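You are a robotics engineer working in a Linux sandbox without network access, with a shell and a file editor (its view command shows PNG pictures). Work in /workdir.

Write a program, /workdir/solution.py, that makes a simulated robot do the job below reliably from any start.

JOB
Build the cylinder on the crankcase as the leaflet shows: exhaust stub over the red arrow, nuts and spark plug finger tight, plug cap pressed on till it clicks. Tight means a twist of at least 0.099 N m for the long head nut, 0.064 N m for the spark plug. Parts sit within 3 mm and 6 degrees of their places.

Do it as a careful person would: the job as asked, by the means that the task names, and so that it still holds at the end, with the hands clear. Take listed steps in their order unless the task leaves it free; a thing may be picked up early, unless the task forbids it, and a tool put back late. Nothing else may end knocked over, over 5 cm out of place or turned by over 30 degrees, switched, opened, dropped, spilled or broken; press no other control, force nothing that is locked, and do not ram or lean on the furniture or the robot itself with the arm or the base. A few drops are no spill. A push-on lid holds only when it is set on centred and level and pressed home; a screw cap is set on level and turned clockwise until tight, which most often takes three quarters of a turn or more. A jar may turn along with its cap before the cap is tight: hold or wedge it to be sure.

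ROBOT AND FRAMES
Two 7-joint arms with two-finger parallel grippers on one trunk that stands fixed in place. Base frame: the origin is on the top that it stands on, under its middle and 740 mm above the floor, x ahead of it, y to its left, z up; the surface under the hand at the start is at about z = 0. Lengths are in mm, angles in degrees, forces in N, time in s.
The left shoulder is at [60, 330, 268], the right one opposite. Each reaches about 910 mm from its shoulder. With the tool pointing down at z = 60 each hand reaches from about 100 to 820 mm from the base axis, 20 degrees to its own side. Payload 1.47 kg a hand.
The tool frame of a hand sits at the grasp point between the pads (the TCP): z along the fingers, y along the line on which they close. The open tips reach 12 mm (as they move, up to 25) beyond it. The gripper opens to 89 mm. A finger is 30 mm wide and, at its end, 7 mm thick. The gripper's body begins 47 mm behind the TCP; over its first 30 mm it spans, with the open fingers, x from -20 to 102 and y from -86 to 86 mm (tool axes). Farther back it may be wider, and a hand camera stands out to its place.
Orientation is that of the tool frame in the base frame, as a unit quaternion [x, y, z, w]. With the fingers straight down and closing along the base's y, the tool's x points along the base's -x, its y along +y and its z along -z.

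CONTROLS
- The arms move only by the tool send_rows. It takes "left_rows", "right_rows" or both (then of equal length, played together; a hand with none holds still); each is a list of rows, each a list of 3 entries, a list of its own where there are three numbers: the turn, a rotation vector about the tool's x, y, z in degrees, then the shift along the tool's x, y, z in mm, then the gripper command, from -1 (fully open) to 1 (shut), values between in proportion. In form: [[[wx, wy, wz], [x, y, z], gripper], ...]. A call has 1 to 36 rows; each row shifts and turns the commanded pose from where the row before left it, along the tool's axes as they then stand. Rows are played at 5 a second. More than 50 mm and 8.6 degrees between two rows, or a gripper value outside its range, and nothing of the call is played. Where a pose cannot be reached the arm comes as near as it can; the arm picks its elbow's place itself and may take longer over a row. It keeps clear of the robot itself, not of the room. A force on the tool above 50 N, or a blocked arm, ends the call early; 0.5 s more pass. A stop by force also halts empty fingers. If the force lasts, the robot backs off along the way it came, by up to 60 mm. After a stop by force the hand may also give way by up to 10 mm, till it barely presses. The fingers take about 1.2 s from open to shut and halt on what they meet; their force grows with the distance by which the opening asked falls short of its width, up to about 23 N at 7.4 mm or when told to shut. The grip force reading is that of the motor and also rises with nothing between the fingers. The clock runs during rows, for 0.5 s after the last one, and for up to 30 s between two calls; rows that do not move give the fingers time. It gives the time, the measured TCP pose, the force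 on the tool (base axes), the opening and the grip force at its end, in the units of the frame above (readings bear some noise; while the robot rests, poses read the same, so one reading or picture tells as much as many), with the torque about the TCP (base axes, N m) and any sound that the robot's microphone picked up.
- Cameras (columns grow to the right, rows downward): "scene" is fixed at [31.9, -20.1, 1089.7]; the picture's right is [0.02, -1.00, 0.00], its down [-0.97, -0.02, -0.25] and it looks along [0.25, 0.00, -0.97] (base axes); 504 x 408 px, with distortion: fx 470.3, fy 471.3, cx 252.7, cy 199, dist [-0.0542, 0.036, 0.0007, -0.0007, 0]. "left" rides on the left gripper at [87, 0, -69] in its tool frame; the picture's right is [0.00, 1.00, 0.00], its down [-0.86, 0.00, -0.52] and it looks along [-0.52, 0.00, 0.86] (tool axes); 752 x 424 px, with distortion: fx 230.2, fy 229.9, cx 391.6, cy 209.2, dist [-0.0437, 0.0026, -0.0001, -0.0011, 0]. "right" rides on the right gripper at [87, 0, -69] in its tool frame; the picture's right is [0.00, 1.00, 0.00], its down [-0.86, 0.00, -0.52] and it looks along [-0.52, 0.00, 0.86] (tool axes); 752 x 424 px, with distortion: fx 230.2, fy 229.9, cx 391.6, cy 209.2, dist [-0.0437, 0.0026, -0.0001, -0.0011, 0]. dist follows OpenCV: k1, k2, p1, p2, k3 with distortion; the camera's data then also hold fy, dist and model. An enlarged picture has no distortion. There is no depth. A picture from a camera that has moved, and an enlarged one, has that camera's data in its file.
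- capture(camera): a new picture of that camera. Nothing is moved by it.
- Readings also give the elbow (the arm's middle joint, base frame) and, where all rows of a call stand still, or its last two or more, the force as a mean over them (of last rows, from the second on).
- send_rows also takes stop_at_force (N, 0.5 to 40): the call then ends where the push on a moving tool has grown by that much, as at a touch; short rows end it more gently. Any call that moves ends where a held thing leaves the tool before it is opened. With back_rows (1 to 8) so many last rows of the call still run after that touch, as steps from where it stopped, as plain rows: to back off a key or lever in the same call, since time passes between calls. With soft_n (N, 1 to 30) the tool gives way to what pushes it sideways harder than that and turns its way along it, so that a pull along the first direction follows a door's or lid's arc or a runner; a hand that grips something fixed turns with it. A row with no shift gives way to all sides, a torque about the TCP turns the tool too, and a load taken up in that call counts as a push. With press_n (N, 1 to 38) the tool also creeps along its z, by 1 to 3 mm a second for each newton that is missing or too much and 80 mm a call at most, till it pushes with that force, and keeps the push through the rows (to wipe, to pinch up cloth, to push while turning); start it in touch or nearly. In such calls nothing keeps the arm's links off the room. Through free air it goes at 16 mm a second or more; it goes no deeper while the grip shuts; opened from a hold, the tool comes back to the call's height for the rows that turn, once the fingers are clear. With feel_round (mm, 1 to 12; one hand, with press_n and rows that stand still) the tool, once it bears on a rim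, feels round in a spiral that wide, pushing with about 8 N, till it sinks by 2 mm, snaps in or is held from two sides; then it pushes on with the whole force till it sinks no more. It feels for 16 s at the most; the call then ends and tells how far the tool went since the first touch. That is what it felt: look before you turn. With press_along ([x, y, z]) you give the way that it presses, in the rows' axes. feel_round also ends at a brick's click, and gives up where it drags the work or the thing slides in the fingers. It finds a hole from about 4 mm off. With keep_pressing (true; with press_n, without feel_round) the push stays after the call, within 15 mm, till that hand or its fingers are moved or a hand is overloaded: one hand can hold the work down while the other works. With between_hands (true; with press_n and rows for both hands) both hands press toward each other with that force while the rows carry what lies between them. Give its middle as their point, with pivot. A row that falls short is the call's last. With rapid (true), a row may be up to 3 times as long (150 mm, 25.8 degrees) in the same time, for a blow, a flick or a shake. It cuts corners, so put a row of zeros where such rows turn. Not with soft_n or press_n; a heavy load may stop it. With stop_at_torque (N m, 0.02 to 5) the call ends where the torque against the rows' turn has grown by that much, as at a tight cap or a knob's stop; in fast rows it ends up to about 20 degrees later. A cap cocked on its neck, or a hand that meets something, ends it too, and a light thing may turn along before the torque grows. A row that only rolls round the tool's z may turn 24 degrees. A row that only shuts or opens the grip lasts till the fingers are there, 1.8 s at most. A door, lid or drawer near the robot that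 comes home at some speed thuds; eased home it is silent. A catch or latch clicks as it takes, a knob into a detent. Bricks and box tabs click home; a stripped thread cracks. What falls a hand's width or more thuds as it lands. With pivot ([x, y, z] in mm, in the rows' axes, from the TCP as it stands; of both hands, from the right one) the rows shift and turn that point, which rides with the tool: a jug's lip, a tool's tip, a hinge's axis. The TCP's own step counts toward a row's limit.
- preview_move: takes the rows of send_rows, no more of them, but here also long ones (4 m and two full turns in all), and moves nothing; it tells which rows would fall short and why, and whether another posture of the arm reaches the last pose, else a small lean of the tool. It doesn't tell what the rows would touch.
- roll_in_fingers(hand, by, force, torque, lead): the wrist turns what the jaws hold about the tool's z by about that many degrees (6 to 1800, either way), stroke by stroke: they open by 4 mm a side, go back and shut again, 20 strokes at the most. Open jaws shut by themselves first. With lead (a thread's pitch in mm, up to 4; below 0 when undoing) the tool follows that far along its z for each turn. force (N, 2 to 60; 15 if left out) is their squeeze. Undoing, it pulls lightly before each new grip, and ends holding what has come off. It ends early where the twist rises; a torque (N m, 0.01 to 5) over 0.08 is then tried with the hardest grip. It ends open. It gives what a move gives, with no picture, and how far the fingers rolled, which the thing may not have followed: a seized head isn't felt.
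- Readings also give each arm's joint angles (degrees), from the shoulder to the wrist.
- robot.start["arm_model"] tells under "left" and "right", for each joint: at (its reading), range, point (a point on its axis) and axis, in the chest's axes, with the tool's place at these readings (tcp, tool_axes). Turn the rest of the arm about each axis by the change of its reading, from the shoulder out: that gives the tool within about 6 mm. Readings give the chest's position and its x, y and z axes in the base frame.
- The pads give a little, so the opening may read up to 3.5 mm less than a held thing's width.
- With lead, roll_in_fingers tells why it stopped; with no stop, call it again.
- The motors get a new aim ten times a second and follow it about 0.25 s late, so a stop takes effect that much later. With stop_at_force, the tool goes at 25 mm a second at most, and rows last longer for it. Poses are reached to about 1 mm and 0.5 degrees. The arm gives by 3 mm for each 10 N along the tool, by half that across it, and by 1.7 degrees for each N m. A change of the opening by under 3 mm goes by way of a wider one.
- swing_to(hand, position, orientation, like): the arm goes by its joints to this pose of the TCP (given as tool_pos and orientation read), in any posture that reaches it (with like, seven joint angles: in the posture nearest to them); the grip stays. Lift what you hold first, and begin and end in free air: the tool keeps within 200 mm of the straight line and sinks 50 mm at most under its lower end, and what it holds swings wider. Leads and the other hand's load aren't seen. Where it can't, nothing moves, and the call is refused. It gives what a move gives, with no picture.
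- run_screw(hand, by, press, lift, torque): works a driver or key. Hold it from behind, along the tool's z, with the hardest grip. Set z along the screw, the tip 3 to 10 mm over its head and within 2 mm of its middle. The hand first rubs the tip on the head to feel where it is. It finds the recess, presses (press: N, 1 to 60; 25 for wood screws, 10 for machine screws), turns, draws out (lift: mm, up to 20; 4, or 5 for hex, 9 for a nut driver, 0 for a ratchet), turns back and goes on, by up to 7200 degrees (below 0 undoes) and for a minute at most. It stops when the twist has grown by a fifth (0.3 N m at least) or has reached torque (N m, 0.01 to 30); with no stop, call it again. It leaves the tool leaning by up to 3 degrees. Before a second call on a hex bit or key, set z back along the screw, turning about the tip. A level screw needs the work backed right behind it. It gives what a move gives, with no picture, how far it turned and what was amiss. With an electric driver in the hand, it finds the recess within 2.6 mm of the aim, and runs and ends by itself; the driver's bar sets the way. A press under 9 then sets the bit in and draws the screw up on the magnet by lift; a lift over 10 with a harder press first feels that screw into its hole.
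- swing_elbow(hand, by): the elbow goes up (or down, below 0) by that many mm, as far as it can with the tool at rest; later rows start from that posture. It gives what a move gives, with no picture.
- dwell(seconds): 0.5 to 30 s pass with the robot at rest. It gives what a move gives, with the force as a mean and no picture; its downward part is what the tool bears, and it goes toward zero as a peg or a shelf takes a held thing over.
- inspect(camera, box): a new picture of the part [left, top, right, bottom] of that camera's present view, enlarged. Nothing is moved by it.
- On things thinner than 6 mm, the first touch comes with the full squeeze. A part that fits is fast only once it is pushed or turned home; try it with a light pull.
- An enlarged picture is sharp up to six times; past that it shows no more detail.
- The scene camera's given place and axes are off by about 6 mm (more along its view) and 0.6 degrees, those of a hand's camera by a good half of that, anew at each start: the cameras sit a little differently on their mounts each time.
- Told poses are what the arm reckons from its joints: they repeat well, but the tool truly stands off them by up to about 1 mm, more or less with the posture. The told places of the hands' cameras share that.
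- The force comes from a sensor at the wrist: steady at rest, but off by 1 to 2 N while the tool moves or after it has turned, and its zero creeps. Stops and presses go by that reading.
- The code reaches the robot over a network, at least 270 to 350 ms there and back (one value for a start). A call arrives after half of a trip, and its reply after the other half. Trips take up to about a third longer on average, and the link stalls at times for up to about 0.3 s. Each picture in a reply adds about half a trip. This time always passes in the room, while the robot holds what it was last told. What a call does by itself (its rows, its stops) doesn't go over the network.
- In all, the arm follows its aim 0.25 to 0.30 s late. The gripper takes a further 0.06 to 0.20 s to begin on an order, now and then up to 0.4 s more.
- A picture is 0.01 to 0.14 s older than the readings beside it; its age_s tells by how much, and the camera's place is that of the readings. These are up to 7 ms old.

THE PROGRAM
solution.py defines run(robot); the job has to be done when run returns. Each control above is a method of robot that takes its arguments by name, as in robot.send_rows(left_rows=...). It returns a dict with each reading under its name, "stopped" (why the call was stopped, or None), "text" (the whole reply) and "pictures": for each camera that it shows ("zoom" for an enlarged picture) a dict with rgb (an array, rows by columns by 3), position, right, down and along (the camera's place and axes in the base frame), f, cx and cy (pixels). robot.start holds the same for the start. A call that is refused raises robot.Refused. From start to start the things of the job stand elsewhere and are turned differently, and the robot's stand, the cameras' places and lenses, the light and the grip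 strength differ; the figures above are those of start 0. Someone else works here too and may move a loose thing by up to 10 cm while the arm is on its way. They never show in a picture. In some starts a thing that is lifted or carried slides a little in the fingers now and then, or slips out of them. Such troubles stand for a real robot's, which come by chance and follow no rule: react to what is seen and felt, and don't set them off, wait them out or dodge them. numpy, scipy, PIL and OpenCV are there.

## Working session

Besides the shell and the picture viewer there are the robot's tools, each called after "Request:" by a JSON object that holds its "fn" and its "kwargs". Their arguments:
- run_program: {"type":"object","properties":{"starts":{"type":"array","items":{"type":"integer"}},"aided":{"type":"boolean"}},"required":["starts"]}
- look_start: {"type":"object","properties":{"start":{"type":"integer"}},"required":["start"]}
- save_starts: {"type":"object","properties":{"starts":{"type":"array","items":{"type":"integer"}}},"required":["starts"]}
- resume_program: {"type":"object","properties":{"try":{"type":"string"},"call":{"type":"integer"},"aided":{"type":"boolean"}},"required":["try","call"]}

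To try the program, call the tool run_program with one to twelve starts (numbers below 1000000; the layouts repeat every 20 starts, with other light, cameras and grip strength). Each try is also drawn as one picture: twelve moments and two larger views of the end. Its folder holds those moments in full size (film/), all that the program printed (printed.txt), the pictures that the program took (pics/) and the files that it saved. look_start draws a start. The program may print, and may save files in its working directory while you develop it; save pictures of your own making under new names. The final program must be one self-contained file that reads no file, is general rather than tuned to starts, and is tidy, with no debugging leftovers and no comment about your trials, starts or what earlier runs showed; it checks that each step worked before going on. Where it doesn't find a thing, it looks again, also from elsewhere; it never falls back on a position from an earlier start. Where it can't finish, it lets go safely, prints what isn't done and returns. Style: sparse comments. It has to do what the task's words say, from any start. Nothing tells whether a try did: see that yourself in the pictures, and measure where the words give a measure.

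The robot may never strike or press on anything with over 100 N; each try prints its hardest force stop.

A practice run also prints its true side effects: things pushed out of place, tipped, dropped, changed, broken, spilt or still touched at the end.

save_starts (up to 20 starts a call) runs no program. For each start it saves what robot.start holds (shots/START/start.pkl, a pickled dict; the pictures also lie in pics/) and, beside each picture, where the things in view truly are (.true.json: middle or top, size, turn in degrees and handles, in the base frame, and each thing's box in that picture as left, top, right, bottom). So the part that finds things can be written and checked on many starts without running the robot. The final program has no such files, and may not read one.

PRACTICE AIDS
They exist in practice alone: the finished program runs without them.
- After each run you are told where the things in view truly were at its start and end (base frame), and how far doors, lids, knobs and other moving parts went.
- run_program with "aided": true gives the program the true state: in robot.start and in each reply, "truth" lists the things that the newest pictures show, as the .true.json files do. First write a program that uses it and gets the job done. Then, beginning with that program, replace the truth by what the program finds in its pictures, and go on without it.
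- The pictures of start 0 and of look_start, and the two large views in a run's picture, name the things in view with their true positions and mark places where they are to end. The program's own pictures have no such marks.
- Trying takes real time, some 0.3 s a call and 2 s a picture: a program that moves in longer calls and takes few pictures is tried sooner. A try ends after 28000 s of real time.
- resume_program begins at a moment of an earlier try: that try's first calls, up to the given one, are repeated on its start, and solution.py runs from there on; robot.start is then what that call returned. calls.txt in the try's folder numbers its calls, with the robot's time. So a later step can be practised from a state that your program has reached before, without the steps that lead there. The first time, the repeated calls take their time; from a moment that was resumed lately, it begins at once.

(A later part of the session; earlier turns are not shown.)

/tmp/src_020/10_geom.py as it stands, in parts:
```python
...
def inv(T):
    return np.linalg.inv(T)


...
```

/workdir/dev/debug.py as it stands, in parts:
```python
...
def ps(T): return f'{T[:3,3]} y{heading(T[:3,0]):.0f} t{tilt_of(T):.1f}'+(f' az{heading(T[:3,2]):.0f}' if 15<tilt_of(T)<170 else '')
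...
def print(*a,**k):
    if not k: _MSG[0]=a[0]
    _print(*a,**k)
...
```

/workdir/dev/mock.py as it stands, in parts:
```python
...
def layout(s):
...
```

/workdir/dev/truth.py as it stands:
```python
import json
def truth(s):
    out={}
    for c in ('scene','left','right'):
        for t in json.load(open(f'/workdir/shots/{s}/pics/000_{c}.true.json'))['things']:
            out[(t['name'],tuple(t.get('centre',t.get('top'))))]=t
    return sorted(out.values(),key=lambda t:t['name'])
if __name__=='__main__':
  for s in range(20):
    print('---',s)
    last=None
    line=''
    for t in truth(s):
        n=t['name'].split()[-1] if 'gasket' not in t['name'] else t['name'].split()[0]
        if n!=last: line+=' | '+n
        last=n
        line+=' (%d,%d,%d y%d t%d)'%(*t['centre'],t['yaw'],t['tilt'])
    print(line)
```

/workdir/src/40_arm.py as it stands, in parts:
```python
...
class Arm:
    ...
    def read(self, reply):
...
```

```bash
cd /workdir && cat src/60_scene.py src/70_plan.py; cat dev/e7.py dev/xbase.py dev/limit.py
```

```text
# What is known of the work place.

SURE, LIKELY = 0.72, 0.5
MARGIN = 0.7


class Scene:
    def __init__(self, case):
        self.room, self.leaflet, self.built = WALL_AND_BINS.at(case).plain(), Shape(), CASTING
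        self.parts, self.done, self.failed, self.barred = [], [], [], []
        self.case = self.ground = self.engine = None
        self.margin = MARGIN
        self.anchor(case)

    def anchor(self, case):
        self.case = case
        self.ground = TABLE + (BOARD + PLATE).at(case).plain()
        self.engine = self.built.at(case).plain()

    @property
    def top(self):
        return self.engine.bounds[:, 1, 2].max()

    def missing(self, kind):
        return len(kind.seats) - self.done.count(kind) - len(self.loose(kind))

    def loose(self, kind):
        return [part for part in self.parts if part.kind is kind]

    def things(self, without=None, engine=True):
        fixed = (ROBOT + HOLDERS.at(self.case) + self.room + self.leaflet + (self.engine if engine else Shape())).plain()
        return sum((part.kind.hull.at(part.pose) for part in self.parts if part is not without), fixed)

    def add(self, kind, seat):
        self.done.append(kind)
        self.built += (kind.shape if kind.large else kind.shape.plain()).at(seat)
        self.anchor(self.case)

    def levels(self, point, radius):
        line = np.arange(-radius, radius + 1, 3)
        return np.unique(self.ground.tops(point[:2] + lattice(line, line).reshape(-1, 2)))

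    def free_spots(self, part):
        """Flat places with room round them, the best first; for a thin part, the empty rests."""
        things, spots = self.things(part), []
        if part.kind.thin:
            rests = apply(self.case, [[x, y, RAIL_TOP] for x, y in (GASKET_RESTS if part.kind.large else WASHER_RESTS)])
            return [point for point in rests if things.clearance(point[None], 60) > 0.8 * part.kind.girth]
        for point in apply(self.case, lattice(range(-60, 300, 35), range(-360, 361, 30), [0])).reshape(-1, 3):
            point[2], *steps = self.levels(point, part.kind.girth + 12)
            room = things.clearance(point[None] + 3 * Z, 120) - part.kind.radius
            if room > 12 and not steps and ROBOT.clearance(point[None], 200) == 200:
                remote = 20 * (point[2] != BOARD_TOP)
                spots.append((abs(norm(point - part.centre) - 150) / 15 + remote - min(room, 45), point))
        chosen = []
        for _, point in sorted(spots, key=lambda spot: spot[0]):
            if all(norm(point - other) > 55 for other in chosen):
                chosen.append(point)
        return chosen[:10]

    def rested(self, view, kind, T):
        """Fits a standing part anew, on the surface that it most likely stands on."""
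        free = refine(view, kind.shape, T, kind.slack(UPRIGHT if kind.lying else FREE), 1.5)
        centre = apply(free, kind.middle)
        distance = norm(centre - view.eye)
        if tilt_of(free) < (1 + distance / 200) * (1 if kind.large else 3):
            for level in sorted(self.levels(centre, kind.girth + 12), key=lambda z: abs(z - free[2, 3])):
                point = view.on_level(view.project(centre), level + kind.height / 2)
                close = abs(level - free[2, 3]) < 2 + 0.6 * distance / kind.radius
                if close and level == self.levels(point, kind.girth * 0.7).max():
                    return refine(view, kind.shape, kind.centred(pointed(free), point), kind.slack(FLAT), 1)
        return free

    def fitted(self, view, kind, guesses, span):
        step = 2.5 if kind.large and span > 10 else 1.5
        shape = FINS if kind is barrel else kind.shape
        slack = kind.slack(FREE if kind.large else FLAT) if tilt_of(guesses[0]) < 35 else FLAT
        _, T = locate(view, shape, guesses, span, step, slack)
        if kind is barrel:
            T = max((T @ spin(Z, yaw) for yaw in range(0, 360, 90)), key=lambda U: stub_shows(view, U))
        if kind.lies(T):
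            fits = [refine(view, kind.shape, T @ spin(Z, roll), kind.slack((4, 4, 4, 8, 8, 8)), 2, T[:3, :3])
                    for roll in range(0, kind.period or 1, 20)]
        else:
            fits = [self.rested(view, kind, T)]
        return best_of((match(view, kind.shape, T) * colour_match(view, kind, T), T) for T in fits)

    def triangulated(self, kind, views, poses):
        """The pose that two views agree on, laid on the surface below if it rests flat there."""
        T, U = poses
        if kind.reversible and T[:3, 2] @ U[:3, 2] < 0:
            T = T @ pose(2 * kind.middle, 180 * X)
        foot, centre, top = (crossing(views, [apply(V, k * kind.middle) for V in (T, U)]) for k in range(3))
        height = kind.height / 2
        if kind.lies(U):
            flat, height = apply(spin(Z, heading(U[:3, 2])) @ spin(Y, kind.lying.tilts[0]), Z), kind.lying.height
            if min(abs(axis[2] - flat[2]) for axis in (unit(top - foot), U[:3, 2])) * kind.height > 4.5:
                return kind.centred(pointed(U, top - foot), centre)
            U = pointed(U, flat)
        level = min(self.levels(centre, 9), key=lambda z: abs(z + height - centre[2]))
        places = [view.on_level(view.project(centre), level + height) for view in views]
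        return kind.centred(U, np.mean(places, 0))

    def recognise(self, view, kind, point, guess=None):
        """How well a part of this kind fits the picture near the point, and its pose."""
        best = (0.0, None) if guess is None else self.fitted(view, kind, [guess], 7)
        pixel = view.project(point)
        for turns, height in kind.attitudes():
            if best[0] < SURE:
                level = self.levels(view.on_level(pixel, 5 + height), 0)[0]
                centre = view.on_level(pixel, level + height)
                guesses = [kind.centred(turn, centre) for turn in turns]
                best = best_of([best, self.fitted(view, kind, guesses, 5 + 0.4 * kind.radius)])
        return best

    def scan(self, wide, look):
        """Notes the missing parts that show in the wide view; look enlarges a place."""
        zooms, tried = [], []
        for kind in 2 * (base_gasket, head_gasket, head, barrel) + 2 * (cap, nut, plug, washer, dowel):
            if self.missing(kind) <= 0:
                continue
            size = 2 * kind.girth if kind.large else 1.5 * kind.girth + 0.2 * kind.height
            spots = wide.spots(kind.cue, size, BOARD_TOP + 0.7 * kind.height, self.things() + PLATE.at(self.case))
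            spots = [point for point in spots if abs(point[1] - wide.eye[1]) < 0.68 * wide.eye[2]
                     and not any(other is kind and norm(point - place) < 8 for other, place in tried)]
            for point in spots[:self.missing(kind) + 3]:
                if self.missing(kind) <= 0 or any(norm(point - part.centre) < 10 for part in self.parts):
                    continue
                view = next((view for view in zooms
                             if view.holds(view.project(point), (kind.radius + 8) * view.scale(point))), None)
                if view is None:
                    view = look(point, kind.radius + 25)
                    view.cover += self.engine
                    zooms.append(view)
                tried.append((kind, point))
                score, T = self.recognise(view, kind, point)
                if score > kind.likely and self.may_rest(kind, apply(T, kind.middle)):
                    self.parts.append(Part(kind, T))

    def may_rest(self, kind, centre):
        on_rail = self.levels(centre, 0)[0] == RAIL_TOP
        return self.things().clearance(centre[None]) > 0 and not (on_rail and kind.lying)


def colour_match(view, kind, T):
    shape, scale, open_view = kind.shape.at(T), view.scale(T[:3, 3]), ~view.mask(view.cover, 4)
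    inside = view.mask(shape) & open_view
    around = view.mask(shape, 4 * scale) & ~view.mask(shape, scale) & open_view
    if not inside.any() or not around.any():
        return 0.0
    if kind.cue == 'dark':
        # A shadow is dark too, but has no crisp rim.
        rim = np.vstack(cv2.findContours(np.uint8(inside), cv2.RETR_EXTERNAL, cv2.CHAIN_APPROX_NONE)[0])
        out = unit(rim - rim.mean(0)) * 1.5 * scale
        rise = (sample(view.soft, rim + out) - sample(view.soft, rim - out)).mean(-1)
        return ramp((rise > 22).mean(), 0.4, 0.75)
    cue = view.cues[kind.cue]
    return 1.0 if kind.cue == 'pale' else ramp(cue[inside].mean() - cue[around].mean(), 0.05, 0.25)


def stub_shows(view, T):
    """Above zero where the barrel's bright stub shows as T has it, below zero where it is lacking."""
    crown = apply(T, lattice(range(-59, -52), range(-6, 7, 2), [41]).reshape(-1, 3))
    shows = view.holds(view.project(crown)) & ~(FINS.at(T) + view.cover).hides(crown, view.eye)
    _, pixels, _, across, _ = view.outline(FINS.plain() + STUB, T)
    if not shows.any() or not len(pixels):
        return 0.0
    beside = crown[shows] + np.array([0, -28, 28])[:, None, None] * T[:3, 1]
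    blue = sample(view.cues['paper'], view.project(beside)).mean(1)
    edged = ramp(view.support(pixels, across, view.scale(crown[0])).mean(), 0.15, 0.5)
    return (2 * ramp(blue[0] / blue[1:].max(), 1.15, 1.7) + edged - 1) * ramp(shows.mean(), 0, 0.5)


# Choosing grasps and ways.

ABOVE_ALL = 88.0
Plan = namedtuple('Plan', 'cost arm grip way goal')


def way_in(T, gap):
    """From above all loose things to T: along the fingers, and at last straight down."""
    rise = max(ABOVE_ALL - apply(T, np.vstack(hand_points(gap, 10)))[:, 2].min(), 50)
    steep = -T[2, 2]
    back = (rise - 15) / steep if steep > 0.68 else 45
    return shifted(T, Z * (rise - back * steep)) @ pose(-Z * back), shifted(T, 15 * Z), T


def free_posture(scene, arm, T, ease=1):
    joints = arm.posture(T, ease)
    tall = MAST + scene.engine + scene.leaflet + scene.room
    return None if joints is None or tall.clearance(arm.limbs(joints), 60) < 55 else joints


def risk(scene, things, arm, grip, way):
    """Zero for a way with room to spare; endless for one that collides or is out of reach."""
    fingers, body = hand_points(grip.opening)
    pads, knuckles = (apply(way[-1], points) for points in hand_points(grip.width))
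    floor, bulk = scene.ground.clearance(pads), scene.ground.clearance(knuckles)
    side, strain = min(things.clearance(pads), scene.ground.side_clearance(pads, 6)), 0
    for T in stepped(way[::-1], 18, 90):
        tips = apply(T, fingers)
        side = min(side, things.clearance(tips, 6), scene.ground.side_clearance(tips, 6))
        bulk = min(bulk, things.clearance(apply(T, body)))
        if floor < -0.3 or side < scene.margin or bulk < scene.margin + 1.3:
            return np.inf
    for T in way[0], way[-1]:
        joints = free_posture(scene, arm, T, 0.2)
        if joints is None:
            return np.inf
        strain = max(strain, 60 * (1 - arm.ease(joints)) + 2 * max(0, joints[3] - 164))
    return 10 * max(0, 1 - floor) + 4 * max(0, 5 - side) + 20 * max(0, 3 - side) + 15 - bulk + strain


def effort(arm, A, B):
    roll = arm.roll(B)
    return abs(roll - arm.roll(A)) / 40 + max(0, abs(roll) - 135) / 5


def seat_for(scene, arm, kind, seat, held, start):
    """The easiest of the turns in which the held part may go on its seat."""
    body, options = hand_points(kind.pinch.width)[1], []
    for yaw in range(0, 360, kind.period if kind.large else 15):
        goal = arm.case @ seat @ spin(Z, yaw)
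        T = placed(goal, [*goal[:2, 3], kind.fitting.end]) @ inv(held)
        if kind not in THREADS or arm.roll(T) > -30:
            crowding = 0 if kind.large else 3 * (6 - scene.engine.clearance(apply(T, body), 6))
            options.append((effort(arm, start, T) + crowding, goal, T))
    options.sort(key=lambda option: option[0])
    return next(((cost, goal) for cost, goal, T in options if arm.posture(T, 1) is not None), (np.inf, None))


def can_stand_up(scene, things, arm, kind, T):
    width, point = kind.lying.width, apply(T, kind.lying.station * Z) - 4 * Z
    hand = pinching(point, heading(T[:3, 2]), -30, width, -15)
    return risk(scene, things, arm, Grip(None, width, width + 14, 0, 'stand'), way_in(hand, width + 14)) < 30


def spot_for(scene, things, arm, part, grip, spots):
    """Where and how to put the part down, so that it can be taken better."""
    best, start = (np.inf, None), part.pose @ grip.hand
    if grip.use == 'shift':
        attitude = part.pose
    else:
        attitude = spin(X, 180 * (grip.hand[2, 2] > 0))
    attitude = part.kind.centred(attitude, 0)
    foot = apply(attitude, part.kind.shape.corners())[:, 2].min()
    pads, body = (apply(attitude @ grip.hand, points)[:, 2].min() for points in hand_points(grip.width))
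    drop = max(0, foot - pads + 1, foot - body + 5)
    if drop > (12 if part.kind.reversible else 3) or (not part.kind.reversible and attitude[2, 2] < -0.9):
        return best
    for rank, spot in enumerate(spots):
        goals = [placed(scene.case, spot + Z * (drop - foot)) @ spin(Z, yaw) @ attitude
                 for yaw in range(0, 360, 90 if part.kind.period == 90 else 30)]
        if grip.use == 'shift':
            costs = [abs(wrap(heading(T[:3, 2]) - heading(spot - arm.shoulder))) / 5 for T in goals]
        else:
            costs = [effort(arm, start, T @ grip.hand) for T in goals]
        for k in np.argsort(costs):
            cost = costs[k] + rank + drop
            if cost < best[0]:
                cost += risk(scene, things, arm, grip, way_in(goals[k] @ grip.hand, grip.opening)) / 2
            if cost < best[0] and (grip.use != 'shift' or can_stand_up(scene, things, arm, part.kind, goals[k])):
                best = cost, goals[k]
        if best[0] < np.inf:
            break
    return best


def plan_grasp(scene, arms, active, part, seat, changeover):
    """The best way to take the part, for its seat or, without one, to a free place."""
    things, options, places = scene.things(part), [], {}
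    for grip in part.kind.grips(part.pose):
        T = part.pose @ grip.hand
        for arm in arms:
            cost = effort(arm, arm.aim, T) if arm is active else effort(arm, arm.lookout, T) + changeover
            cost += max(0, -arm.outward * T[1, 3] - 120) / 8
            cost += sum(penalty for tried, U, penalty in scene.failed if tried is arm and near(T, U, 15, 20))
            options.append((cost + grip.cost, arm, grip, T))
    best, spots = Plan(np.inf, *[None] * 4), None
    for cost, arm, grip, T in sorted(options, key=lambda option: option[0]):
        if cost + (5 if grip.use == 'fit' else 15) >= best.cost:
            continue
        barred = [U for tried, U in scene.barred if tried is arm and norm((T - U)[:3, 3]) < 30]
        if any(near(T, U, 3, 4) for U in barred):
            continue
        way = way_in(T, grip.opening)
        cost += risk(scene, things, arm, grip, way) + min(40, 5 * len(barred))
        if cost >= best.cost:
            continue
        if grip.use == 'fit' and seat is not None:
            more, goal = seat_for(scene, arm, part.kind, seat, inv(grip.hand), T)
        else:
            key = arm.side, grip.use, round(grip.hand[2, 2], 2), round(abs(grip.hand[2, 3] - part.kind.height / 2))
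            if places.get(key) == np.inf:
                continue
            spots = spots or scene.free_spots(part)
            more, goal = spot_for(scene, things, arm, part, grip, spots)
            places[key] = more
        if cost + more < best.cost:
            cramped = ROBOT.clearance(apply(T, [0 * Z, -WRIST * Z]), 130) < 130
            if cramped and arm is active and not arm.reaches(way, grip.opening):
                scene.barred.append((arm, T))
            else:
                best = Plan(cost + more, arm, grip, way, goal)
    if best.arm is None:
        raise HemmedIn(f'no hand can get at the {part.kind.name}')
    return best


def route(scene, arm, goal):
    """The lowest clear way from where the hand is to the goal."""
    things = scene.things()
    points = np.vstack(hand_points(round(arm.gap), 10) + hand_points(round(OPEN * (1 - arm.grip) / 2), 10))
    if arm.load:
        points = np.vstack([points, apply(arm.held, arm.load.kind.skin)])
    ends = [(T[:3, 3], things.clearance(apply(T, points))) for T in (arm.aim, goal)]

    def raised(T, floor, pull):
        inward = unit([330 - T[0, 3], arm.outward * 100 - T[1, 3], 0])
        return shifted(T, Z * max(0, floor - apply(T, points)[:, 2].min()) + pull * inward)

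    def shortfall(T):
        need = min(15, *(room - 1 + 0.1 * norm(T[:3, 3] - place) for place, room in ends))
        return need - things.clearance(apply(T, points))

    fallback = 9, None
    for pulls in (0, 0), (0, 90), (90, 0), (90, 90), (170, 170):
        for floor in ABOVE_ALL, 140, scene.top + 20, 270:
            arc = arm.arc(raised(arm.aim, floor, pulls[0]), raised(goal, floor, pulls[1]))
            arc = [raised(T, floor - 3, 0) for T in arc]
            worst = 0
            for T in stepped([arm.aim, *arc, goal], 23, 9):
                worst = max(worst, shortfall(T))
                if worst >= fallback[0]:
                    break
            if worst < fallback[0] and all(free_posture(scene, arm, T, 0) is not None for T in arc[::3] + arc[-1:]):
                fallback = worst, [arc[0], *arc, arc[-1], goal]
                if worst <= 0:
                    return fallback[1]
    if fallback[1] is None:
        raise Trouble(f'there is no clear way for the {arm.side} arm')
    return fallback[1]
def _down(job,arm):
    part=arm.load; grip=Grip(inv(arm.held),round(arm.width),min(OPEN,round(arm.width)+9),0,'stand')
    g=spot_for(job.scene,job.scene.things(),arm,part,grip,job.scene.free_spots(part))[1]
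    if g is None: print('NOSPOT',part.kind.name)
    job.put_down(arm,part.pose if g is None else g); return part
def _try(job,f,n=3):
    for _ in range(n):
        try: return f()
        except Trouble as e: print(e); job.recover()
def _only(job,kind,xy):
    for p in job.scene.loose(kind): p.tries=9
    if job.scene.loose(kind): min(job.scene.loose(kind),key=lambda p:norm(p.centre[:2]-xy)).tries=0
def _flat(job,kind,scrapes,fit):
    global SCRAPE
    log('== flat',kind.name)
    part=_try(job,lambda:_down(job,job.take(kind,kind.seats[0])[0]))
    for SCRAPE in scrapes:
        log('scrape',SCRAPE)
        _only(job,kind,part.centre[:2])
        def go():
            arm,goal=job.take(kind,kind.seats[0]); job.gauge_hold(arm); return _down(job,arm)
        part=_try(job,go,1) or part
    SCRAPE=2.0; _only(job,kind,part.centre[:2])
    if fit: _try(job,lambda:(job.fit(kind,kind.seats[0]),job.active.withdraw()),1)
_r0=Arm.reaches
def _r(a,way,op):
    r=_r0(a,way,op); log('   reach',a.side,r,way[-1],op); return r
Arm.reaches=_r
def _run(robot):
    dry=isinstance(getattr(robot,'notes'),list)
    n=robot.n if dry else layout_of(robot)
    if dry: job=quick(robot)[0]; job.arms=[job.arms[0],Arm(robot,'right')]; job.arms[1].case=job.scene.case
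    else: job=Job(robot); job.survey()
    F={2:base_gasket,4:head_gasket,6:washer,5:base_gasket,10:head_gasket,14:washer}
    if n in F: return _flat(job,F[n],(2,1,3) if n in(2,4,6) else (2,3,1),True)
    for kind,xy in {0:[(nut,(142,-271)),(washer,(210,-305))],11:[(nut,(198,-146))]}[n]:
        log('==',kind.name); _only(job,kind,xy)
        def go():
            arm,goal=job.take(kind,kind.seats[0]); return _down(job,arm)
        _try(job,go)
_IDS={0: [233, 173], 1: [201, 124], 2: [237, 174], 3: [201, 249], 4: [248, 275], 5: [204, 182], 6: [203, 192], 7: [251, 217], 8: [199, 182], 9: [275, 210], 10: [273, 180], 11: [196, 221], 12: [122, 131], 13: [205, 228], 14: [346, 145], 15: [218, 214], 16: [123, 155], 17: [172, 201], 18: [202, 205], 19: [205, 111]}
def layout_of(robot):
    c=[t for t in robot.start["truth"] if "cylinder head" in t["name"]][0]["centre"][:2]
    return min(_IDS,key=lambda n:norm(np.subtract(_IDS[n],c)))
_KN={'barrel':barrel,'copper':head_gasket,'green base':base_gasket,'cylinder head':head,'washer':washer,'dowel':dowel,'nut':nut,'cap':cap,'spark':plug}
def quick(robot,side=0):
    job=Job(robot); arm,other=job.arms[side],job.arms[1-side]
    job.n=layout_of(robot)
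    right=job.arms[1]; left=job.arms[0]
    right.swing(right.beside)
    if side==0: right.swing(right.behind)
    else: left.swing(left.beside); left.swing(left.behind)
    arm.swing(arm.lookout); job.active=arm
    arm.send([arm.row()]); wide=arm.picture(); arm.balance=wide.balance=white_balance(wide.rgb)
    job.gauge_camera(arm,job.find_crankcase(arm,wide)); job.scene=Scene(arm.case)
    job.scene.leaflet=LEAFLET.at(find_leaflet([wide],arm.case)).plain()
    for t in robot.start['truth']:
        k=next((k for n,k in _KN.items() if n in t['name']),None)
        if k:
            T=k.centred(spin(Z,t['yaw']+90),t['centre'])
            job.scene.parts.append(Part(k,T@pose(8*X*(k is barrel))))
    job.arms=[arm,arm]
    return job,arm

_R=[0]; _MAXR=[12]; _MAXT=[5000]
def _lim(j):
    _R[0]+=1
    if _R[0]>_MAXR[0]: raise RuntimeError('too many recoveries')
_wrap(Job,'recover',None,_lim)
def _lim2(j,k,s):
    if _time.time()-_T0>_MAXT[0]: raise RuntimeError('time')
_wrap(Job,'fit',None,_lim2)
```

```bash
cd /workdir && cat dev/debug.py dev/dry.py; cat src/20_models.py; cat dev/mock.py
```

```text
# ---- development only ----
import pickle, sys, traceback, time as _time
_OUT=open('out.txt','w'); _N=[0]; _T=[0.0]; _V=[0]; _TRUTH=[None]; _T0=_time.time()
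np.set_printoptions(precision=1,suppress=True,linewidth=200)
def ps(T): return f'{T[:3,3]} y{heading(T[:3,0]):.0f} t{tilt_of(T):.1f}'+(f' az{heading(T[:3,2]):.0f}' if 15<tilt_of(T)<170 else '')
def _s(x):
    if isinstance(x,np.ndarray) and x.shape==(4,4): return ps(x)
    if isinstance(x,(float,np.floating)): return round(float(x),2)
    return x
def log(*a):
    print(f'[{_N[0]} {_T[0]:.0f}s]',*map(_s,a),file=_OUT); _OUT.flush()
_SEEN=set()
class Spy:
    def __init__(s,r): s.r=r; s.start=r.start; s.Refused=r.Refused
    def __getattr__(s,n):
        if n.startswith('__'): raise AttributeError(n)
        def f(**k):
            _N[0]+=1
            try: r=getattr(s.r,n)(**k)
            except s.Refused as e:
                log('  REFUSED',n,e); raise
            _T[0]=r.get('time',_T[0]); _TRUTH[0]=r.get('truth',_TRUTH[0])
            ex=[l.split('; the commanded')[0].replace('the force on the tool changed by as much as was asked','touch') for l in r['text'].split('\n') if not l.startswith(('left_','right_','chest','time','head pan')) and 'joints allow' not in l and 'of its own' not in l and 'every row is in reach' not in l]
            side=k.get('hand') or ('left' if 'left_rows' in k else 'right')
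            ex+=[f"by {k['by']:.0f} {r[side+'_joint angles']}"] if n=='swing_elbow' else []
            ex=[l for l in ex if not l.startswith(('hardest','stops so')) or (l not in _SEEN and not _SEEN.add(l))]
            if ex or r['stopped']: log('  >',n,{a:b for a,b in k.items() if 'rows' not in a and n=='send_rows'},ex,*[r.get(side+x) for x in('_tool_pos','_wrist_force','_finger_gap')])
            return r
        return f
_picture=Arm.picture
def _pic(self,*a):
    v=_picture(self,*a); _V[0]+=1; v.id=_V[0]; v.truth=_TRUTH[0]
    pickle.dump(dict(png=cv2.imencode('.png',v.rgb.astype('u1'))[1],f=v.f,centre=v.centre,told=v.told,mount=self.mount,tool=self.tool,gap=self.gap,case=self.case,side=self.side,call=_N[0],balance=self.balance,truth=_TRUTH[0],held=self.held,wide=not a,by=[f.name for f in traceback.extract_stack()][-6:-1]),open(f'v{v.id:03d}.pkl','wb'))
    return v
Arm.picture=_pic
def _wrap(owner,name,after=None,before=None):
    old=owner[name] if isinstance(owner,dict) else getattr(owner,name)
    def f(*a,**k):
        if before: before(*a,**k)
        t=_time.process_time(); r=old(*a,**k); t=_time.process_time()-t
        if after: after(r,t,*a,**k)
        return r
    if isinstance(owner,dict): owner[name]=f
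    else: setattr(owner,name,f)
_NAMES={'head':'cylinder head','plug cap':'plug cap','spark plug':'spark'}
def _tr(kind,T):
    if not _TRUTH[0] or T is None: return ''
    c=apply(T,kind.middle+(-8*X if kind is barrel else 0)); ts=[t for t in _TRUTH[0] if _NAMES.get(kind.name,kind.name) in t['name']]
    if not ts: return 'TRUE none'
    t=min(ts,key=lambda t:norm(t['centre']-c)); return f"TRUE d{t['centre']-c} y{wrap(t['yaw']+90):.0f} t{t['tilt']}"
_M=[]
_wrap(globals(),'match',lambda r,t,v,s,T:_M.append((r,T)))
_wrap(Scene,'recognise',lambda r,t,s,v,k,p,g=None:log(' rec',k.name,f'v{v.id}',p,r[0],r[1],_tr(k,r[1]),f'{t:.1f}s'))
_wrap(Scene,'triangulated',lambda r,t,s,k,v,p:log(' tri',r,_tr(k,r)))
_wrap(Job,'gauge_camera',lambda r,t,j,a,c:log('cal',a.side,a.mount,a.case))
_wrap(globals(),'calibrate',lambda r,t,*a:log('calibrate miss',r[2]))
_wrap(globals(),'find_leaflet',lambda r,t,*a:log('leaflet',r))
_wrap(Job,'find_crankcase',lambda r,t,*a:log('crankcase',r,_M[-1][0],f'{t:.1f}s'))
_wrap(Scene,'scan',lambda r,t,s,w,l:log('scan',f'v{w.id}','missing',[(k.name,s.missing(k)) for k in STEPS if s.missing(k)],f'{t:.1f}s'))
_wrap(globals(),'plan_grasp',lambda r,t,*a:log(' plan',r.arm.side,r.grip.use,r.cost,r.way[-1],'open',r.grip.opening,'->',r.goal@r.grip.hand,f'{t:.1f}s'))
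_wrap(globals(),'route',lambda r,t,*a:t>1 and log('  route',len(r),f'{t:.1f}s'))
_H=[None]
def _gb(j,a): _H[0]=a.held; _M.clear()
_wrap(Job,'gauge_hold',lambda r,t,j,a:log(' hold',f'v{_V[0]}',np.array([m[0]*100 for m in _M]).round(),apply(a.held,a.load.kind.middle)-apply(_H[0],a.load.kind.middle),turn_of(a.held@inv(_H[0])),a.gap,_tr(a.load.kind,a.tool@a.held),f'{t:.1f}s'),_gb)
_wrap(Job,'lower',lambda r,t,j,a,g:log(' lowered',inv(a.case)@a.tool@a.held,a.joints))
_wrap(Job,'grasp',lambda r,t,j,p,pl:log(' grasped',pl.arm.gap,(pl.arm.held-inv(pl.grip.hand))[:3,3],pl.arm.joints))
_wrap(Job,'put_down',lambda r,t,j,a,g:log(' put down',g,a.joints))
_wrap(Job,'seen_at',lambda r,t,j,a,k,g,*p:log(' check',f'v{_V[0]}',r,best_of(_M)[0],inv(a.case@g)@best_of(_M)[1],_tr(k,a.case@g)),lambda *a:_M.clear())
_MSG=[None]; _print=print
def print(*a,**k):
    if not k: _MSG[0]=a[0]
    _print(*a,**k)
_wrap(Job,'recover',None,lambda j:log('RECOVER',_MSG[0],j.active.tool,j.active.gap,j.active.joints))
_wrap(Job,'relocate',lambda r,t,j,a:log(' relocate',f'v{_V[0]}',np.array([m[0]*100 for m in _M]).round(),best_of(_M)[1],_M[-1][1],f'{t:.1f}s'),lambda *a:_M.clear())
def _save(j):
    rs=j.robot; j.robot=None
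    for a in j.arms: a.robot=None
    st=dict(arms=[{k:v for k,v in a.__dict__.items() if k not in('reply','lens','load')}|dict(lens={k:v for k,v in a.lens.items() if k!='rgb'}) for a in j.arms],active=j.active and j.active.side,case=j.scene.case,leaflet=j.scene.leaflet.solids,done=[k.name for k in j.scene.done],parts=[(p.kind.name,p.pose) for p in j.scene.parts],n=_N[0],v=_V[0])
    j.robot=rs
    for a in j.arms: a.robot=rs
    pickle.dump(st,open(f'state{_N[0]}.pkl','wb'))
_wrap(Job,'step',None,lambda j,k,s:(log('==',k.name,f'real {_time.time()-_T0:.0f}'),_save(j)))
_run=run
def run(robot):
    try: _run(Spy(robot))
    except BaseException as e: log(traceback.format_exc()[-1500:] if not isinstance(e,RuntimeError) else e); print("DEV ABORT",repr(e))
    finally: log('end',f'real {_time.time()-_T0:.0f}')
# dry.py exp N.. : runs an experiment against the mock
import sys; A=sys.argv[1:]; __name__='dry'
exec(open('/workdir/dev/mock.py').read())
def log(*a): pass
_TRUTH=[None]
def _tr(*a): return ""
def quick(r,side=0):
    j=r.job=Job(r); j.scene=layout(r.n); j.n=r.n
    for a in j.arms: a.case=j.scene.case
    arm=j.active=j.arms[side]; arm.swing(arm.lookout); j.arms=[arm,arm]
    j.search=lambda *a:None; j.examine=lambda a,p:None; j.gauge_hold=lambda a:None; j.check=lambda *a:True; j.seen_at=lambda *a:True; j.relocate=lambda a:None
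    v=load('/workdir/runs/014_start7',49); arm.picture=lambda *a:v
    g=j.grasp
    def grasp(part,plan): r.width=plan.grip.width; g(part,plan)
    j.grasp=grasp
    return j,arm
for f in 'swing_elbow','dwell','preview_move':
    if not hasattr(Mock,f): setattr(Mock,f,lambda s,**k:s.st|dict(stopped=None,text=''))
exec(open(f'/workdir/dev/{A[0]}.py').read())
for n in A[1:]:
    r=Mock(int(n)); r.n=int(n); _run(r); print(n,'ok',round(r.t),r.notes[:2])


# The things of the job. The crankcase's frame lies on the table, its arrow pointing along -x.

STUDS = np.array([[-29, 29], [29, -29], [29, 29], [-29, -29]], float)
BOARD_TOP, RAIL_TOP, PLATE_TOP, DECK, STUD_TOP = 10.0, 17.0, 20.0, 72.0, 176.0
ARROW = np.array([[-57, 15], [-70, 0], [-57, -15]], float)

PLATE = prism(oblong(72, 70), BOARD_TOP, PLATE_TOP) + drawn(ARROW, PLATE_TOP + 0.3)
STUD = lathe((DECK, 4), (STUD_TOP - 1.5, 4), (STUD_TOP, 2.6)) + prism(ring(4.1), 159.9, 160.1)
CASTING = (STUD.copies(STUDS)
           + prism(oblong(55, 46), PLATE_TOP, 30).plain()
           + prism(oblong(50, 40), 30, 64, np.array([0.8, 1])).plain()
           + box(-14, 14, -64, 64, 26, 52).plain()
           + prism(oblong(40, 40, 11), 64, DECK).plain() + drawn(oblong(40, 40, 11), DECK)
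           + drawn(ring(23), DECK) + drawn(ring(6.2), DECK).copies(STUDS[:2])
           + lathe((DECK, 20), (103, 20), (107, 17)))
CRANKCASE = PLATE + CASTING
WASHER_RESTS, GASKET_RESTS = [(-40, -130 - 55 * k) for k in range(4)], [(-17, 305), (110, 305)]
BOARD = (box(-88, 180, -390, 390, 0, BOARD_TOP) + box(-15, 15, -3.8, 3.8, 0, RAIL_TOP).copies(WASHER_RESTS)
         + box(-32, 32, -2.5, 2.5, 0, RAIL_TOP).copies([(0, 17), (0, -17)]).copies(GASKET_RESTS))
HOLDERS = (box(81, 111, -261, -231, 0, 23) + prism(ring(3.5, 8), 0, 16).copies([(95, -133), (95, -187)])
           + prism(ring(6, 8), 0, 21).copies([(95, -310)]))
LEAFLET = prism(np.array([[-2.0, 0], [200, 0], [149, 265], [-2, 5]]), -210, 210).at(spin(X, 90))
WALL_AND_BINS = box(435, 600, -900, 900, 0, 900) + box(-330, 210, -900, -560, 0, 110) + box(-115, 205, 475, 800, 0, 110)
TABLE = box(-300, 1000, -1000, 1000, -100, 0)
MAST = box(-40, 76, -29, 29, 78, 104) + prism(ring(53, 12), 0, 80) + box(-75, 10, -18, 18, 100, 900)
ROBOT = MAST + lathe((0, 66), (14, 66), (30, 72), (90, 72), (130, 62), (340, 66)).copies([(60, 330), (60, -330)])


def eared_ring():
    a = np.radians(np.linspace(-90, 90, 13))
    b = np.radians(np.linspace(16.9, 73.1, 8))
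    quarter = np.vstack([np.c_[41 + 9 * np.cos(a), 9 * np.sin(a)], 31 * np.c_[np.cos(b), np.sin(b)]])
    return np.vstack([quarter @ spin(Z, -45 - 90 * k)[:2, :2] for k in range(4)])


def bore(radius, low, high):
    return drawn(ring(radius), high) + drawn(ring(radius), low, -Z)


def head_fins():
    half = Shape()
    for y, x0, x1 in ((4, 18, 42.5), (-4, 18, 42.5), (11.7, 15.3, 42.5), (-11.7, 15.3, 42.5),
                      (20, -21, 21), (27.4, -19, 19), (35, -20, 20), (42, -26.5, 26.5)):
        half += box(x0, x1, y - 1, y + 1, 11.7, 23).plain()
        half += drawn(oblong((x1 - x0) / 2, 1) + [(x0 + x1) / 2, y], 23)
    return half + half.at(spin(Z, 180))


DOWEL = lathe((0.1, 5.2), (13.9, 5.2)) + bore(4.4, 0, 14)
WASHER = lathe((0, 8), (1.6, 8)).plain() + bore(8, 0, 1.6) + bore(4.3, 0, 1.6)
NUT = prism(ring(7.2, 6), 0.1, 19.9) + bore(3.7, 0, 20)
PLUG = (lathe((0, 6.7), (11, 6.7), (11, 9.9), (13, 9.9), (13.1, 9.2), (16.8, 9.2))
        + prism(ring(11.9, 6), 16.8, 25.4)
        + lathe((25.4, 9.6), (27.8, 9.4), (27.8, 6), (54, 5.9), (54, 2.4), (58, 2.4), (60, 3.15), (64, 2.2)))
CAP = (lathe((0, 10.4), (11.9, 10.4), (12.3, 9.5), (12.3, 9.5), (39.6, 9.5), (41.5, 10.3), (47.4, 9.5),
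             (50.5, 6.5), (50.5, 6.5), (55.6, 6.5)) + drawn(ring(3.4), 55.6))
BASE_GASKET = (prism(oblong(40, 40, 11), 0, 1).plain() + drawn(oblong(40, 40, 11), 1)
               + drawn(ring(23), 1) + drawn(ring(6.2), 1).copies(STUDS))
HEAD_GASKET = ((prism(ring(31), 0, 1) + prism(ring(9), 0, 1).copies(STUDS)).plain()
               + drawn(eared_ring(), 1) + drawn(ring(20.8), 1) + drawn(ring(4.7), 1).copies(STUDS))
STUB = lathe((42, 14), (52, 14), (52, 16), (60, 16)) + drawn(ring(10.8), 60)
STUB = STUB.at(pose([0, 0, 25.4], -90 * Y))
FINS = ((prism(oblong(40, 40, 12.5), 0, 42, 45 / 40) + prism(oblong(45, 45, 14), 42, 66)).plain()
        + drawn(oblong(44.8, 44.8, 14), 66) + drawn(ring(20.3), 66) + drawn(ring(27), 66)
        + (drawn(ring(5.9), 66) + drawn(ring(8.1), 66)).copies(STUDS))
BARREL = FINS + STUB
HEAD = (prism(oblong(43.7, 43.7, 13.7), 0, 11.7) + drawn(ring(7.5), 11.7) + head_fins()
        + (prism(ring(9.8), 11.7, 24) + drawn(ring(4.5), 24)).copies(STUDS))
# kinematic mock of the robot: tests planner and flow on the truth layouts
exec(open('/workdir/dev/lib.py').read())
sys.path.insert(0,'/workdir/dev'); from truth import truth
KN={'barrel':barrel,'copper':head_gasket,'green':base_gasket,'cylinder head':head,'washer':washer,'dowel':dowel,'nut':nut,'cap':cap,'spark':plug}
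AZ={(7,'spark plug'):179,(17,'spark plug'):0,(16,'plug cap'):0}
def layout(s):
    if glob.glob(f'/workdir/dev/scene{s}.pkl'):
        case,lf,parts=pickle.load(open(f'/workdir/dev/scene{s}.pkl','rb')); sc=Scene(case); sc.leaflet=Shape(lf)
        sc.parts=[Part(next(k for k in STEPS if k.name==n),T) for n,T in parts]; return sc
    ts=truth(s); g=[t for t in ts if 'green base' in t['name']][0]['centre']; case=pose([g[0]+17,g[1]-305,0]); sc=Scene(case)
    lf=[t for t in ts if 'leaflet' in t['name']]
    sc.leaflet=LEAFLET.at(pose([case[0,3]+219,case[1,3],0])).plain()
    for t in ts:
        k=next((k for n,k in KN.items() if n in t['name']),None)
        if not k: continue
        R=spin(Z,t['yaw']+90)
        if t['tilt']>35: R=spin(Z,AZ.get((s,k.name),t['yaw'])+90)@spin(X,t['tilt'])
        elif t['tilt']: R=spin(Y,-t['tilt'])@R
        T=k.centred(R,t['centre'])
        if k is barrel: T=T@pose(8*X)
        if k.height<2: T[2,3]=17
        sc.parts.append(Part(k,T))
    return sc
class Mock:
    class Refused(Exception): pass
    def __init__(s,n):
        s.start=pickle.load(open(f'/workdir/shots/{n}/start.pkl','rb')); s.t=0; s.st=dict(s.start); s.notes=[]; s.width=None; s.floor=None
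    def put(s,arm,T,gap=None):
        j=arm.posture(T,0)
        if j is None: s.notes.append(f'UNREACH {arm.side} {ps(T)}')
        else: s.st[arm.side+'_joint angles']=j
        s.st[arm.side+'_tool_pos']=T[:3,3].copy(); s.st[arm.side+'_orientation']=Rotation.from_matrix(T[:3,:3]).as_quat()
        if gap is not None: s.st[arm.side+'_finger_gap']=gap
    def send_rows(s,left_rows=None,right_rows=None,**o):
        arm=s.job.arms[left_rows is None]; T=arm.aim; rows=left_rows or right_rows; assert 0<len(rows)<=36; stop=None; s.t+=0.9
        for w,d,g in rows:
            assert norm(d)<=50 and (norm(w)<=8.6 or (norm(w[:2])<1e-6 and abs(w[2])<=24)),(w,d)
            T=T@pose(d,w); s.t+=0.2+2*('feel_round' in o)
            if 'stop_at_force' in o and arm.load and norm((T@arm.held-arm.case)[:2,3])<45:
                k=arm.load.kind; fl={nut:173,plug:147.6,cap:169.3}.get(k,k.seats[0][2,3])
                if (T@arm.held)[2,3]<fl: T=shifted(T,Z*(fl-(T@arm.held)[2,3])); stop='touch'; break
        gap=OPEN*(1-g)/2
        s.put(arm,T,(s.width or 0) if gap<1 else gap)
        return s.st|dict(stopped=stop,text='heard: snap')
    def preview_move(s,**k): s.t+=.4; return dict(text='every row is in reach')
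    def swing_to(s,hand,position,orientation,like):
        T=pose(position); T[:3,:3]=Rotation.from_quat(orientation).as_matrix(); s.put(s.job.arms[hand=='right'],T); s.t+=3; return s.st|dict(stopped=None,text='')
    def roll_in_fingers(s,hand,**k):
        s.t+=15; s.st[hand+'_finger_gap']=21; return s.st|dict(stopped='torque asked',text='')
def trial(n,verbose):
    r=Mock(n); j=r.job=Job(r); j.scene=layout(n)
    for a in j.arms: a.case=j.scene.case
    j.arms[0].swing(j.arms[0].lookout); j.use(j.arms[1]); out=[]
    j.search=lambda *a:None; j.examine=lambda a,p:None; j.gauge_hold=lambda a:None; j.check=lambda *a:True; cnt=[]; j.seen_at=lambda *a:True
    g=j.grasp
    def grasp(part,plan):
        r.width=plan.grip.width; T=plan.way[-1]
        out.append(f'{part.kind.name.split()[-1][:4]}:{plan.arm.side[0]}{"" if plan.grip.use=="fit" else plan.grip.use+"%d"%(180-tilt_of(T))+"/"}{plan.cost:.0f}')
        if verbose: print(part.kind.name,plan.arm.side,plan.grip.use,round(plan.cost),ps(T),'->',ps(plan.goal@plan.grip.hand),f'roll {plan.arm.roll(T):.0f} {plan.arm.roll(plan.goal@plan.grip.hand):.0f} t={r.t:.0f}')
        g(part,plan)
    j.grasp=grasp; t=time.time()
    for k in STEPS:
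        for seat in k.seats:
            if not j.scene.loose(k): j.scene.add(k,seat); continue
            try:
                j.scene.margin=MARGIN
                try: j.fit(k,seat)
                except HemmedIn: out.append('H'); j.fit(k,seat)
                j.finish(k,seat)
            except Trouble as e:
                out.append(f'!!{e}'); j.active.load=None; j.scene.add(k,seat)
    j.rise()
    print(n,f'sim {r.t:.0f} cpu {time.time()-t:.0f}',' '.join(out),r.notes[:3],flush=True)
if __name__=='__main__':
    for n in map(int,sys.argv[1:]): trial(n,len(sys.argv)==2)
```

```bash
sleep 420; cat /tmp/m1.txt /tmp/m2.txt | cut -c1-220
```

```text
0 sim 998 cpu 45 dowe:r8 dowe:r33 gask:r22 barr:r1 gask:l1 head:r5 wash:l10 wash:l17 wash:l23 wash:l30 nut:l0 nut:l27 nut:lstand35/59 nut:l5 nut:rstand24/42 nut:r2 plug:l1 cap:l7 []
1 sim 932 cpu 59 dowe:r8 dowe:rstand20/44 dowe:r8 gask:r16 barr:r4 gask:l1 head:r0 wash:l54 wash:l58 wash:l60 wash:l91 nut:l19 nut:l12 nut:l23 nut:r1 plug:r3 cap:r0 []
2 sim 995 cpu 65 dowe:r20 dowe:l36 gask:r22 barr:r1 gask:l1 head:r5 wash:r62 wash:l63 wash:l70 wash:l80 nut:l9 nut:l9 nut:r0 nut:rstand37/65 nut:r4 plug:r3 cap:rstand20/61 cap:r0 []
3 sim 953 cpu 38 dowe:r8 dowe:r9 gask:l49 barr:l1 gask:l1 head:r16 wash:r10 wash:r10 wash:r16 wash:l19 nut:r6 nut:r1 nut:r4 nut:rstand50/32 nut:r1 plug:r3 cap:l18 []
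4 sim 904 cpu 31 dowe:r8 dowe:r8 gask:l49 barr:l2 gask:l1 head:r19 wash:r6 wash:r6 wash:r16 wash:l16 nut:l7 nut:l1 nut:l3 nut:l23 plug:l2 cap:r0 []
5 sim 1011 cpu 40 dowe:r8 dowe:rstand30/52 dowe:r8 gask:r22 barr:r7 gask:l1 head:r7 wash:l6 wash:l13 wash:l20 wash:l26 nut:lstand19/51 nut:l0 nut:l12 nut:l19 nut:rstand19/53 nut:r0 plug:l10 cap:r0 []
6 sim 942 cpu 31 dowe:l19 dowe:l8 gask:r28 barr:r2 gask:l1 head:r12 wash:r8 wash:r18 wash:l18 wash:l24 nut:l13 nut:r7 nut:r1 nut:r3 plug:r3 cap:r0 []
7 sim 1010 cpu 42 dowe:r27 dowe:l15 gask:r28 barr:r8 gask:l1 head:r11 wash:r23 wash:r30 wash:l28 wash:l31 nut:l9 nut:l11 nut:r0 nut:rstand50/45 nut:r4 plug:rstand35/55 plug:r0 cap:r0 []
8 sim 988 cpu 37 dowe:rstand19/68 dowe:r8 dowe:l9 gask:r22 barr:r1 gask:l1 head:r7 wash:l19 wash:l25 wash:l31 wash:l35 nut:l38 nut:l1 nut:l14 nut:rstand19/48 nut:r0 plug:r3 cap:r6 []
9 sim 1003 cpu 37 dowe:r12 dowe:r8 gask:r28 barr:r5 gask:l1 head:l10 wash:l14 wash:l13 wash:l18 wash:l29 nut:l16 nut:r0 nut:rstand50/25 nut:r4 nut:rstand50/35 nut:r0 plug:r38 cap:rshift35/81 cap:rstand24/4 cap:r0 []
10 sim 895 cpu 28 dowe:r9 dowe:r41 gask:r28 barr:r12 gask:l1 head:l5 wash:l3 wash:l6 wash:l13 wash:l20 nut:l5 nut:l24 nut:l16 nut:r6 plug:r3 cap:l22 []
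11 sim 1015 cpu 54 dowe:l30 dowe:l8 gask:r28 barr:r8 gask:l1 head:r12 wash:r8 wash:r17 wash:l18 wash:l28 nut:r28 nut:r3 nut:r6 nut:rshift19/107 nut:rstand35/17 nut:r0 plug:l20 cap:l13 []
12 sim 929 cpu 29 dowe:r8 dowe:r8 gask:r22 barr:r1 gask:l1 head:r3 wash:l7 wash:l14 wash:l21 wash:l32 nut:l4 nut:l10 nut:l10 nut:l2 plug:r0 cap:l30 []
13 sim 986 cpu 54 dowe:r27 dowe:r11 gask:r28 barr:r13 gask:l1 head:r14 wash:r57 wash:r62 wash:l59 wash:l64 nut:l4 nut:l2 nut:l12 nut:r0 plug:r8 cap:lshift18/90 cap:lstand35/7 cap:l0 []
14 sim 894 cpu 31 dowe:r34 dowe:r8 gask:r22 barr:r2 gask:l1 head:l1 wash:l20 wash:l23 wash:l27 wash:l35 nut:l10 nut:l2 nut:l16 nut:r2 plug:l18 cap:l0 []
15 sim 950 cpu 32 dowe:r47 dowe:l24 gask:r28 barr:r10 gask:l1 head:r11 wash:r3 wash:r13 wash:l13 wash:l20 nut:l7 nut:l1 nut:l10 nut:r7 plug:r2 cap:r5 []
16 sim 1048 cpu 93 dowe:rstand37/60 dowe:r8 dowe:lstand20/103 dowe:l9 gask:r23 barr:r3 gask:l1 head:r5 wash:rscoop45/81 !!the fingers missed the washer wash:rscoop45/84 !!the fingers missed the washer wash:rscoop45/98 !!
17 sim 1016 cpu 33 dowe:r8 dowe:l52 gask:r29 barr:r8 gask:l1 head:r11 wash:r8 wash:r17 wash:l17 wash:l23 nut:l0 nut:l1 nut:r6 nut:l27 plug:lshift0/73 plug:lstand35/1 plug:l1 cap:l0 []
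18 sim 923 cpu 26 dowe:r8 dowe:r8 gask:r28 barr:r8 gask:l1 head:r12 wash:r3 wash:r13 wash:l13 wash:l20 nut:l0 nut:l2 nut:r11 nut:l9 plug:l9 cap:l0 []
19 sim 963 cpu 44 dowe:r14 dowe:r8 gask:r16 barr:r0 gask:l1 head:r0 wash:l16 wash:l23 wash:l30 wash:l61 nut:l13 nut:l7 nut:r18 cap:rstand19/56 nut:rstand30/31 nut:r2 plug:r9 cap:r0 []
```

```bash
cd /workdir && ls dev/scene*.pkl && cat > /tmp/a.py <<'E'
__name__='x'
exec(open('/workdir/dev/mock.py').read())
for n in 1,2,13,16,19,0:
    sc=layout(n)
    print(n,[ps(inv(sc.case)@p.pose) for p in sc.parts if p.kind is washer])
E
python3 /tmp/a.py; cat dev/mkscene.py
```

```text
dev/scene0.pkl
dev/scene1.pkl
dev/scene11.pkl
dev/scene12.pkl
dev/scene13.pkl
dev/scene14.pkl
dev/scene16.pkl
dev/scene17.pkl
dev/scene19.pkl
dev/scene2.pkl
dev/scene3.pkl
dev/scene4.pkl
dev/scene6.pkl
dev/scene7.pkl
dev/scene8.pkl
dev/scene9.pkl
1 ['[ -40.32 -132.7    17.  ] yaw -0.1 tilt 0.0', '[ -40.46 -187.58   17.  ] yaw -0.1 tilt 0.0', '[ -40.76 -297.16   17.  ] yaw -0.1 tilt 0.0', '[ -40.56 -242.41   17.  ] yaw -0.1 tilt 0.0']
2 ['[ -40.03 -133.01   17.  ] yaw 0.2 tilt 0.0', '[ -39.33 -188.02   17.  ] yaw 0.2 tilt 0.0', '[ -37.92 -298.06   17.  ] yaw 0.2 tilt 0.0', '[ -38.62 -243.04   17.  ] yaw 0.2 tilt 0.0']
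13 ['[ -39.95 -297.81   17.  ] yaw -0.1 tilt 0.0', '[ -40.04 -242.89   17.  ] yaw -0.1 tilt 0.0', '[ -40.12 -187.99   17.  ] yaw -0.1 tilt 0.0', '[ -40.1  -133.22   17.  ] yaw -0.1 tilt 0.0']
16 ['[ -38.76 -133.84   17.  ] yaw 0.3 tilt 0.0', '[ -38.04 -188.73   17.  ] yaw 0.3 tilt 0.0', '[ -37.34 -243.62   17.  ] yaw 0.3 tilt 0.0', '[ -36.64 -298.5    17.  ] yaw 0.3 tilt 0.0']
19 ['[ -37.61 -293.94   17.  ] yaw 0.4 tilt 0.0', '[ -38.45 -239.07   17.  ] yaw 0.4 tilt 0.0', '[ -39.08 -184.09   17.  ] yaw 0.4 tilt 0.0', '[ -39.7  -129.15   17.  ] yaw 0.4 tilt 0.0']
0 ['[ -38.59 -131.03   17.  ] yaw 0.4 tilt 0.0', '[ -37.97 -185.95   17.  ] yaw 0.4 tilt 0.0', '[ -37.36 -240.83   17.  ] yaw 0.4 tilt 0.0', '[ -36.73 -295.7    17.  ] yaw 0.4 tilt 0.0']
import pickle,glob,sys
for d in sys.argv[1:]:
    f=min(glob.glob(d+'/state*.pkl'),key=lambda f:int(f.split('state')[1][:-4])); s=pickle.load(open(f,'rb')); n=int(d.split('start')[1])%20
    pickle.dump((s['case'],s['leaflet'],s['parts']),open(f'/workdir/dev/scene{n}.pkl','wb')); print(n,len(s['parts']))
```

```bash
cd /workdir && cat > /tmp/a.py <<'E'
import sys; sys.path.insert(0,'dev')
from truth import truth
import numpy as np
np.set_printoptions(precision=1,suppress=True,linewidth=200)
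for n in range(20):
    ts=truth(n)
    g=np.array([t for t in ts if 'green base' in t['name']][0]['centre'])
    c=[t for t in ts if 'copper' in t['name']]
    w=sorted([t['centre'] for t in ts if 'washer' in t['name']],key=lambda c:-c[1])
    k=[(t['name'],t.get('centre')) for t in ts if 'crank' in t['name'] or 'board' in t['name']]
    print(n,g,np.array(c[0]['centre'])-g if c else '',np.array(w[0])-g if w else '',np.array(w[-1])-g if w else '',k)
E
python3 /tmp/a.py
```

```text
0 [233. 295.  18.] [127.   0.   0.] [ -23. -435.    0.] [ -23. -600.    0.] []
1 [283. 245.  18.] [127.   0.   0.] [ -23. -435.    0.] [ -23. -600.    0.] []
2 [283. 295.  18.] [127.   0.   0.] [ -23. -435.    0.] [ -23. -600.    0.] []
3 [283. 395.  18.] [127.   0.   0.] [ -23. -435.    0.] [ -23. -600.    0.] []
4 [283. 395.  18.] [127.   0.   0.] [ -23. -435.    0.] [ -23. -600.    0.] []
5 [233. 295.  18.] [127.   0.   0.] [ -23. -435.    0.] [ -23. -600.    0.] []
6 [283. 345.  18.] [127.   0.   0.] [ -23. -435.    0.] [ -23. -600.    0.] []
7 [283. 345.  18.] [127.   0.   0.] [ -23. -435.    0.] [ -23. -600.    0.] []
8 [233. 295.  18.] [127.   0.   0.] [ -23. -435.    0.] [ -23. -600.    0.] []
9 [283. 345.  18.] [127.   0.   0.] [ -23. -435.    0.] [ -23. -600.    0.] [('crankcase stand', [300.0, 40.0, 93.0])]
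10 [283. 345.  18.] [127.   0.   0.] [ -23. -435.    0.] [ -23. -600.    0.] []
11 [283. 345.  18.] [127.   0.   0.] [ -23. -435.    0.] [ -23. -600.    0.] []
12 [233. 295.  18.] [127.   0.   0.] [ -23. -435.    0.] [ -23. -600.    0.] []
13 [283. 345.  18.] [127.   0.   0.] [ -23. -435.    0.] [ -23. -600.    0.] []
14 [283. 295.  18.] [127.   0.   0.] [ -23. -435.    0.] [ -23. -600.    0.] []
15 [283. 345.  18.] [127.   0.   0.] [ -23. -435.    0.] [ -23. -600.    0.] []
16 [233. 295.  18.] [127.   0.   0.] [ -23. -435.    0.] [ -23. -600.    0.] []
17 [283. 345.  18.] [127.   0.   0.] [ -23. -435.    0.] [ -23. -600.    0.] []
18 [283. 345.  18.] [127.   0.   0.] [ -23. -435.    0.] [ -23. -600.    0.] []
19 [283. 245.  18.] [127.   0.   0.] [ -23. -435.    0.] [ -23. -600.    0.] []
```

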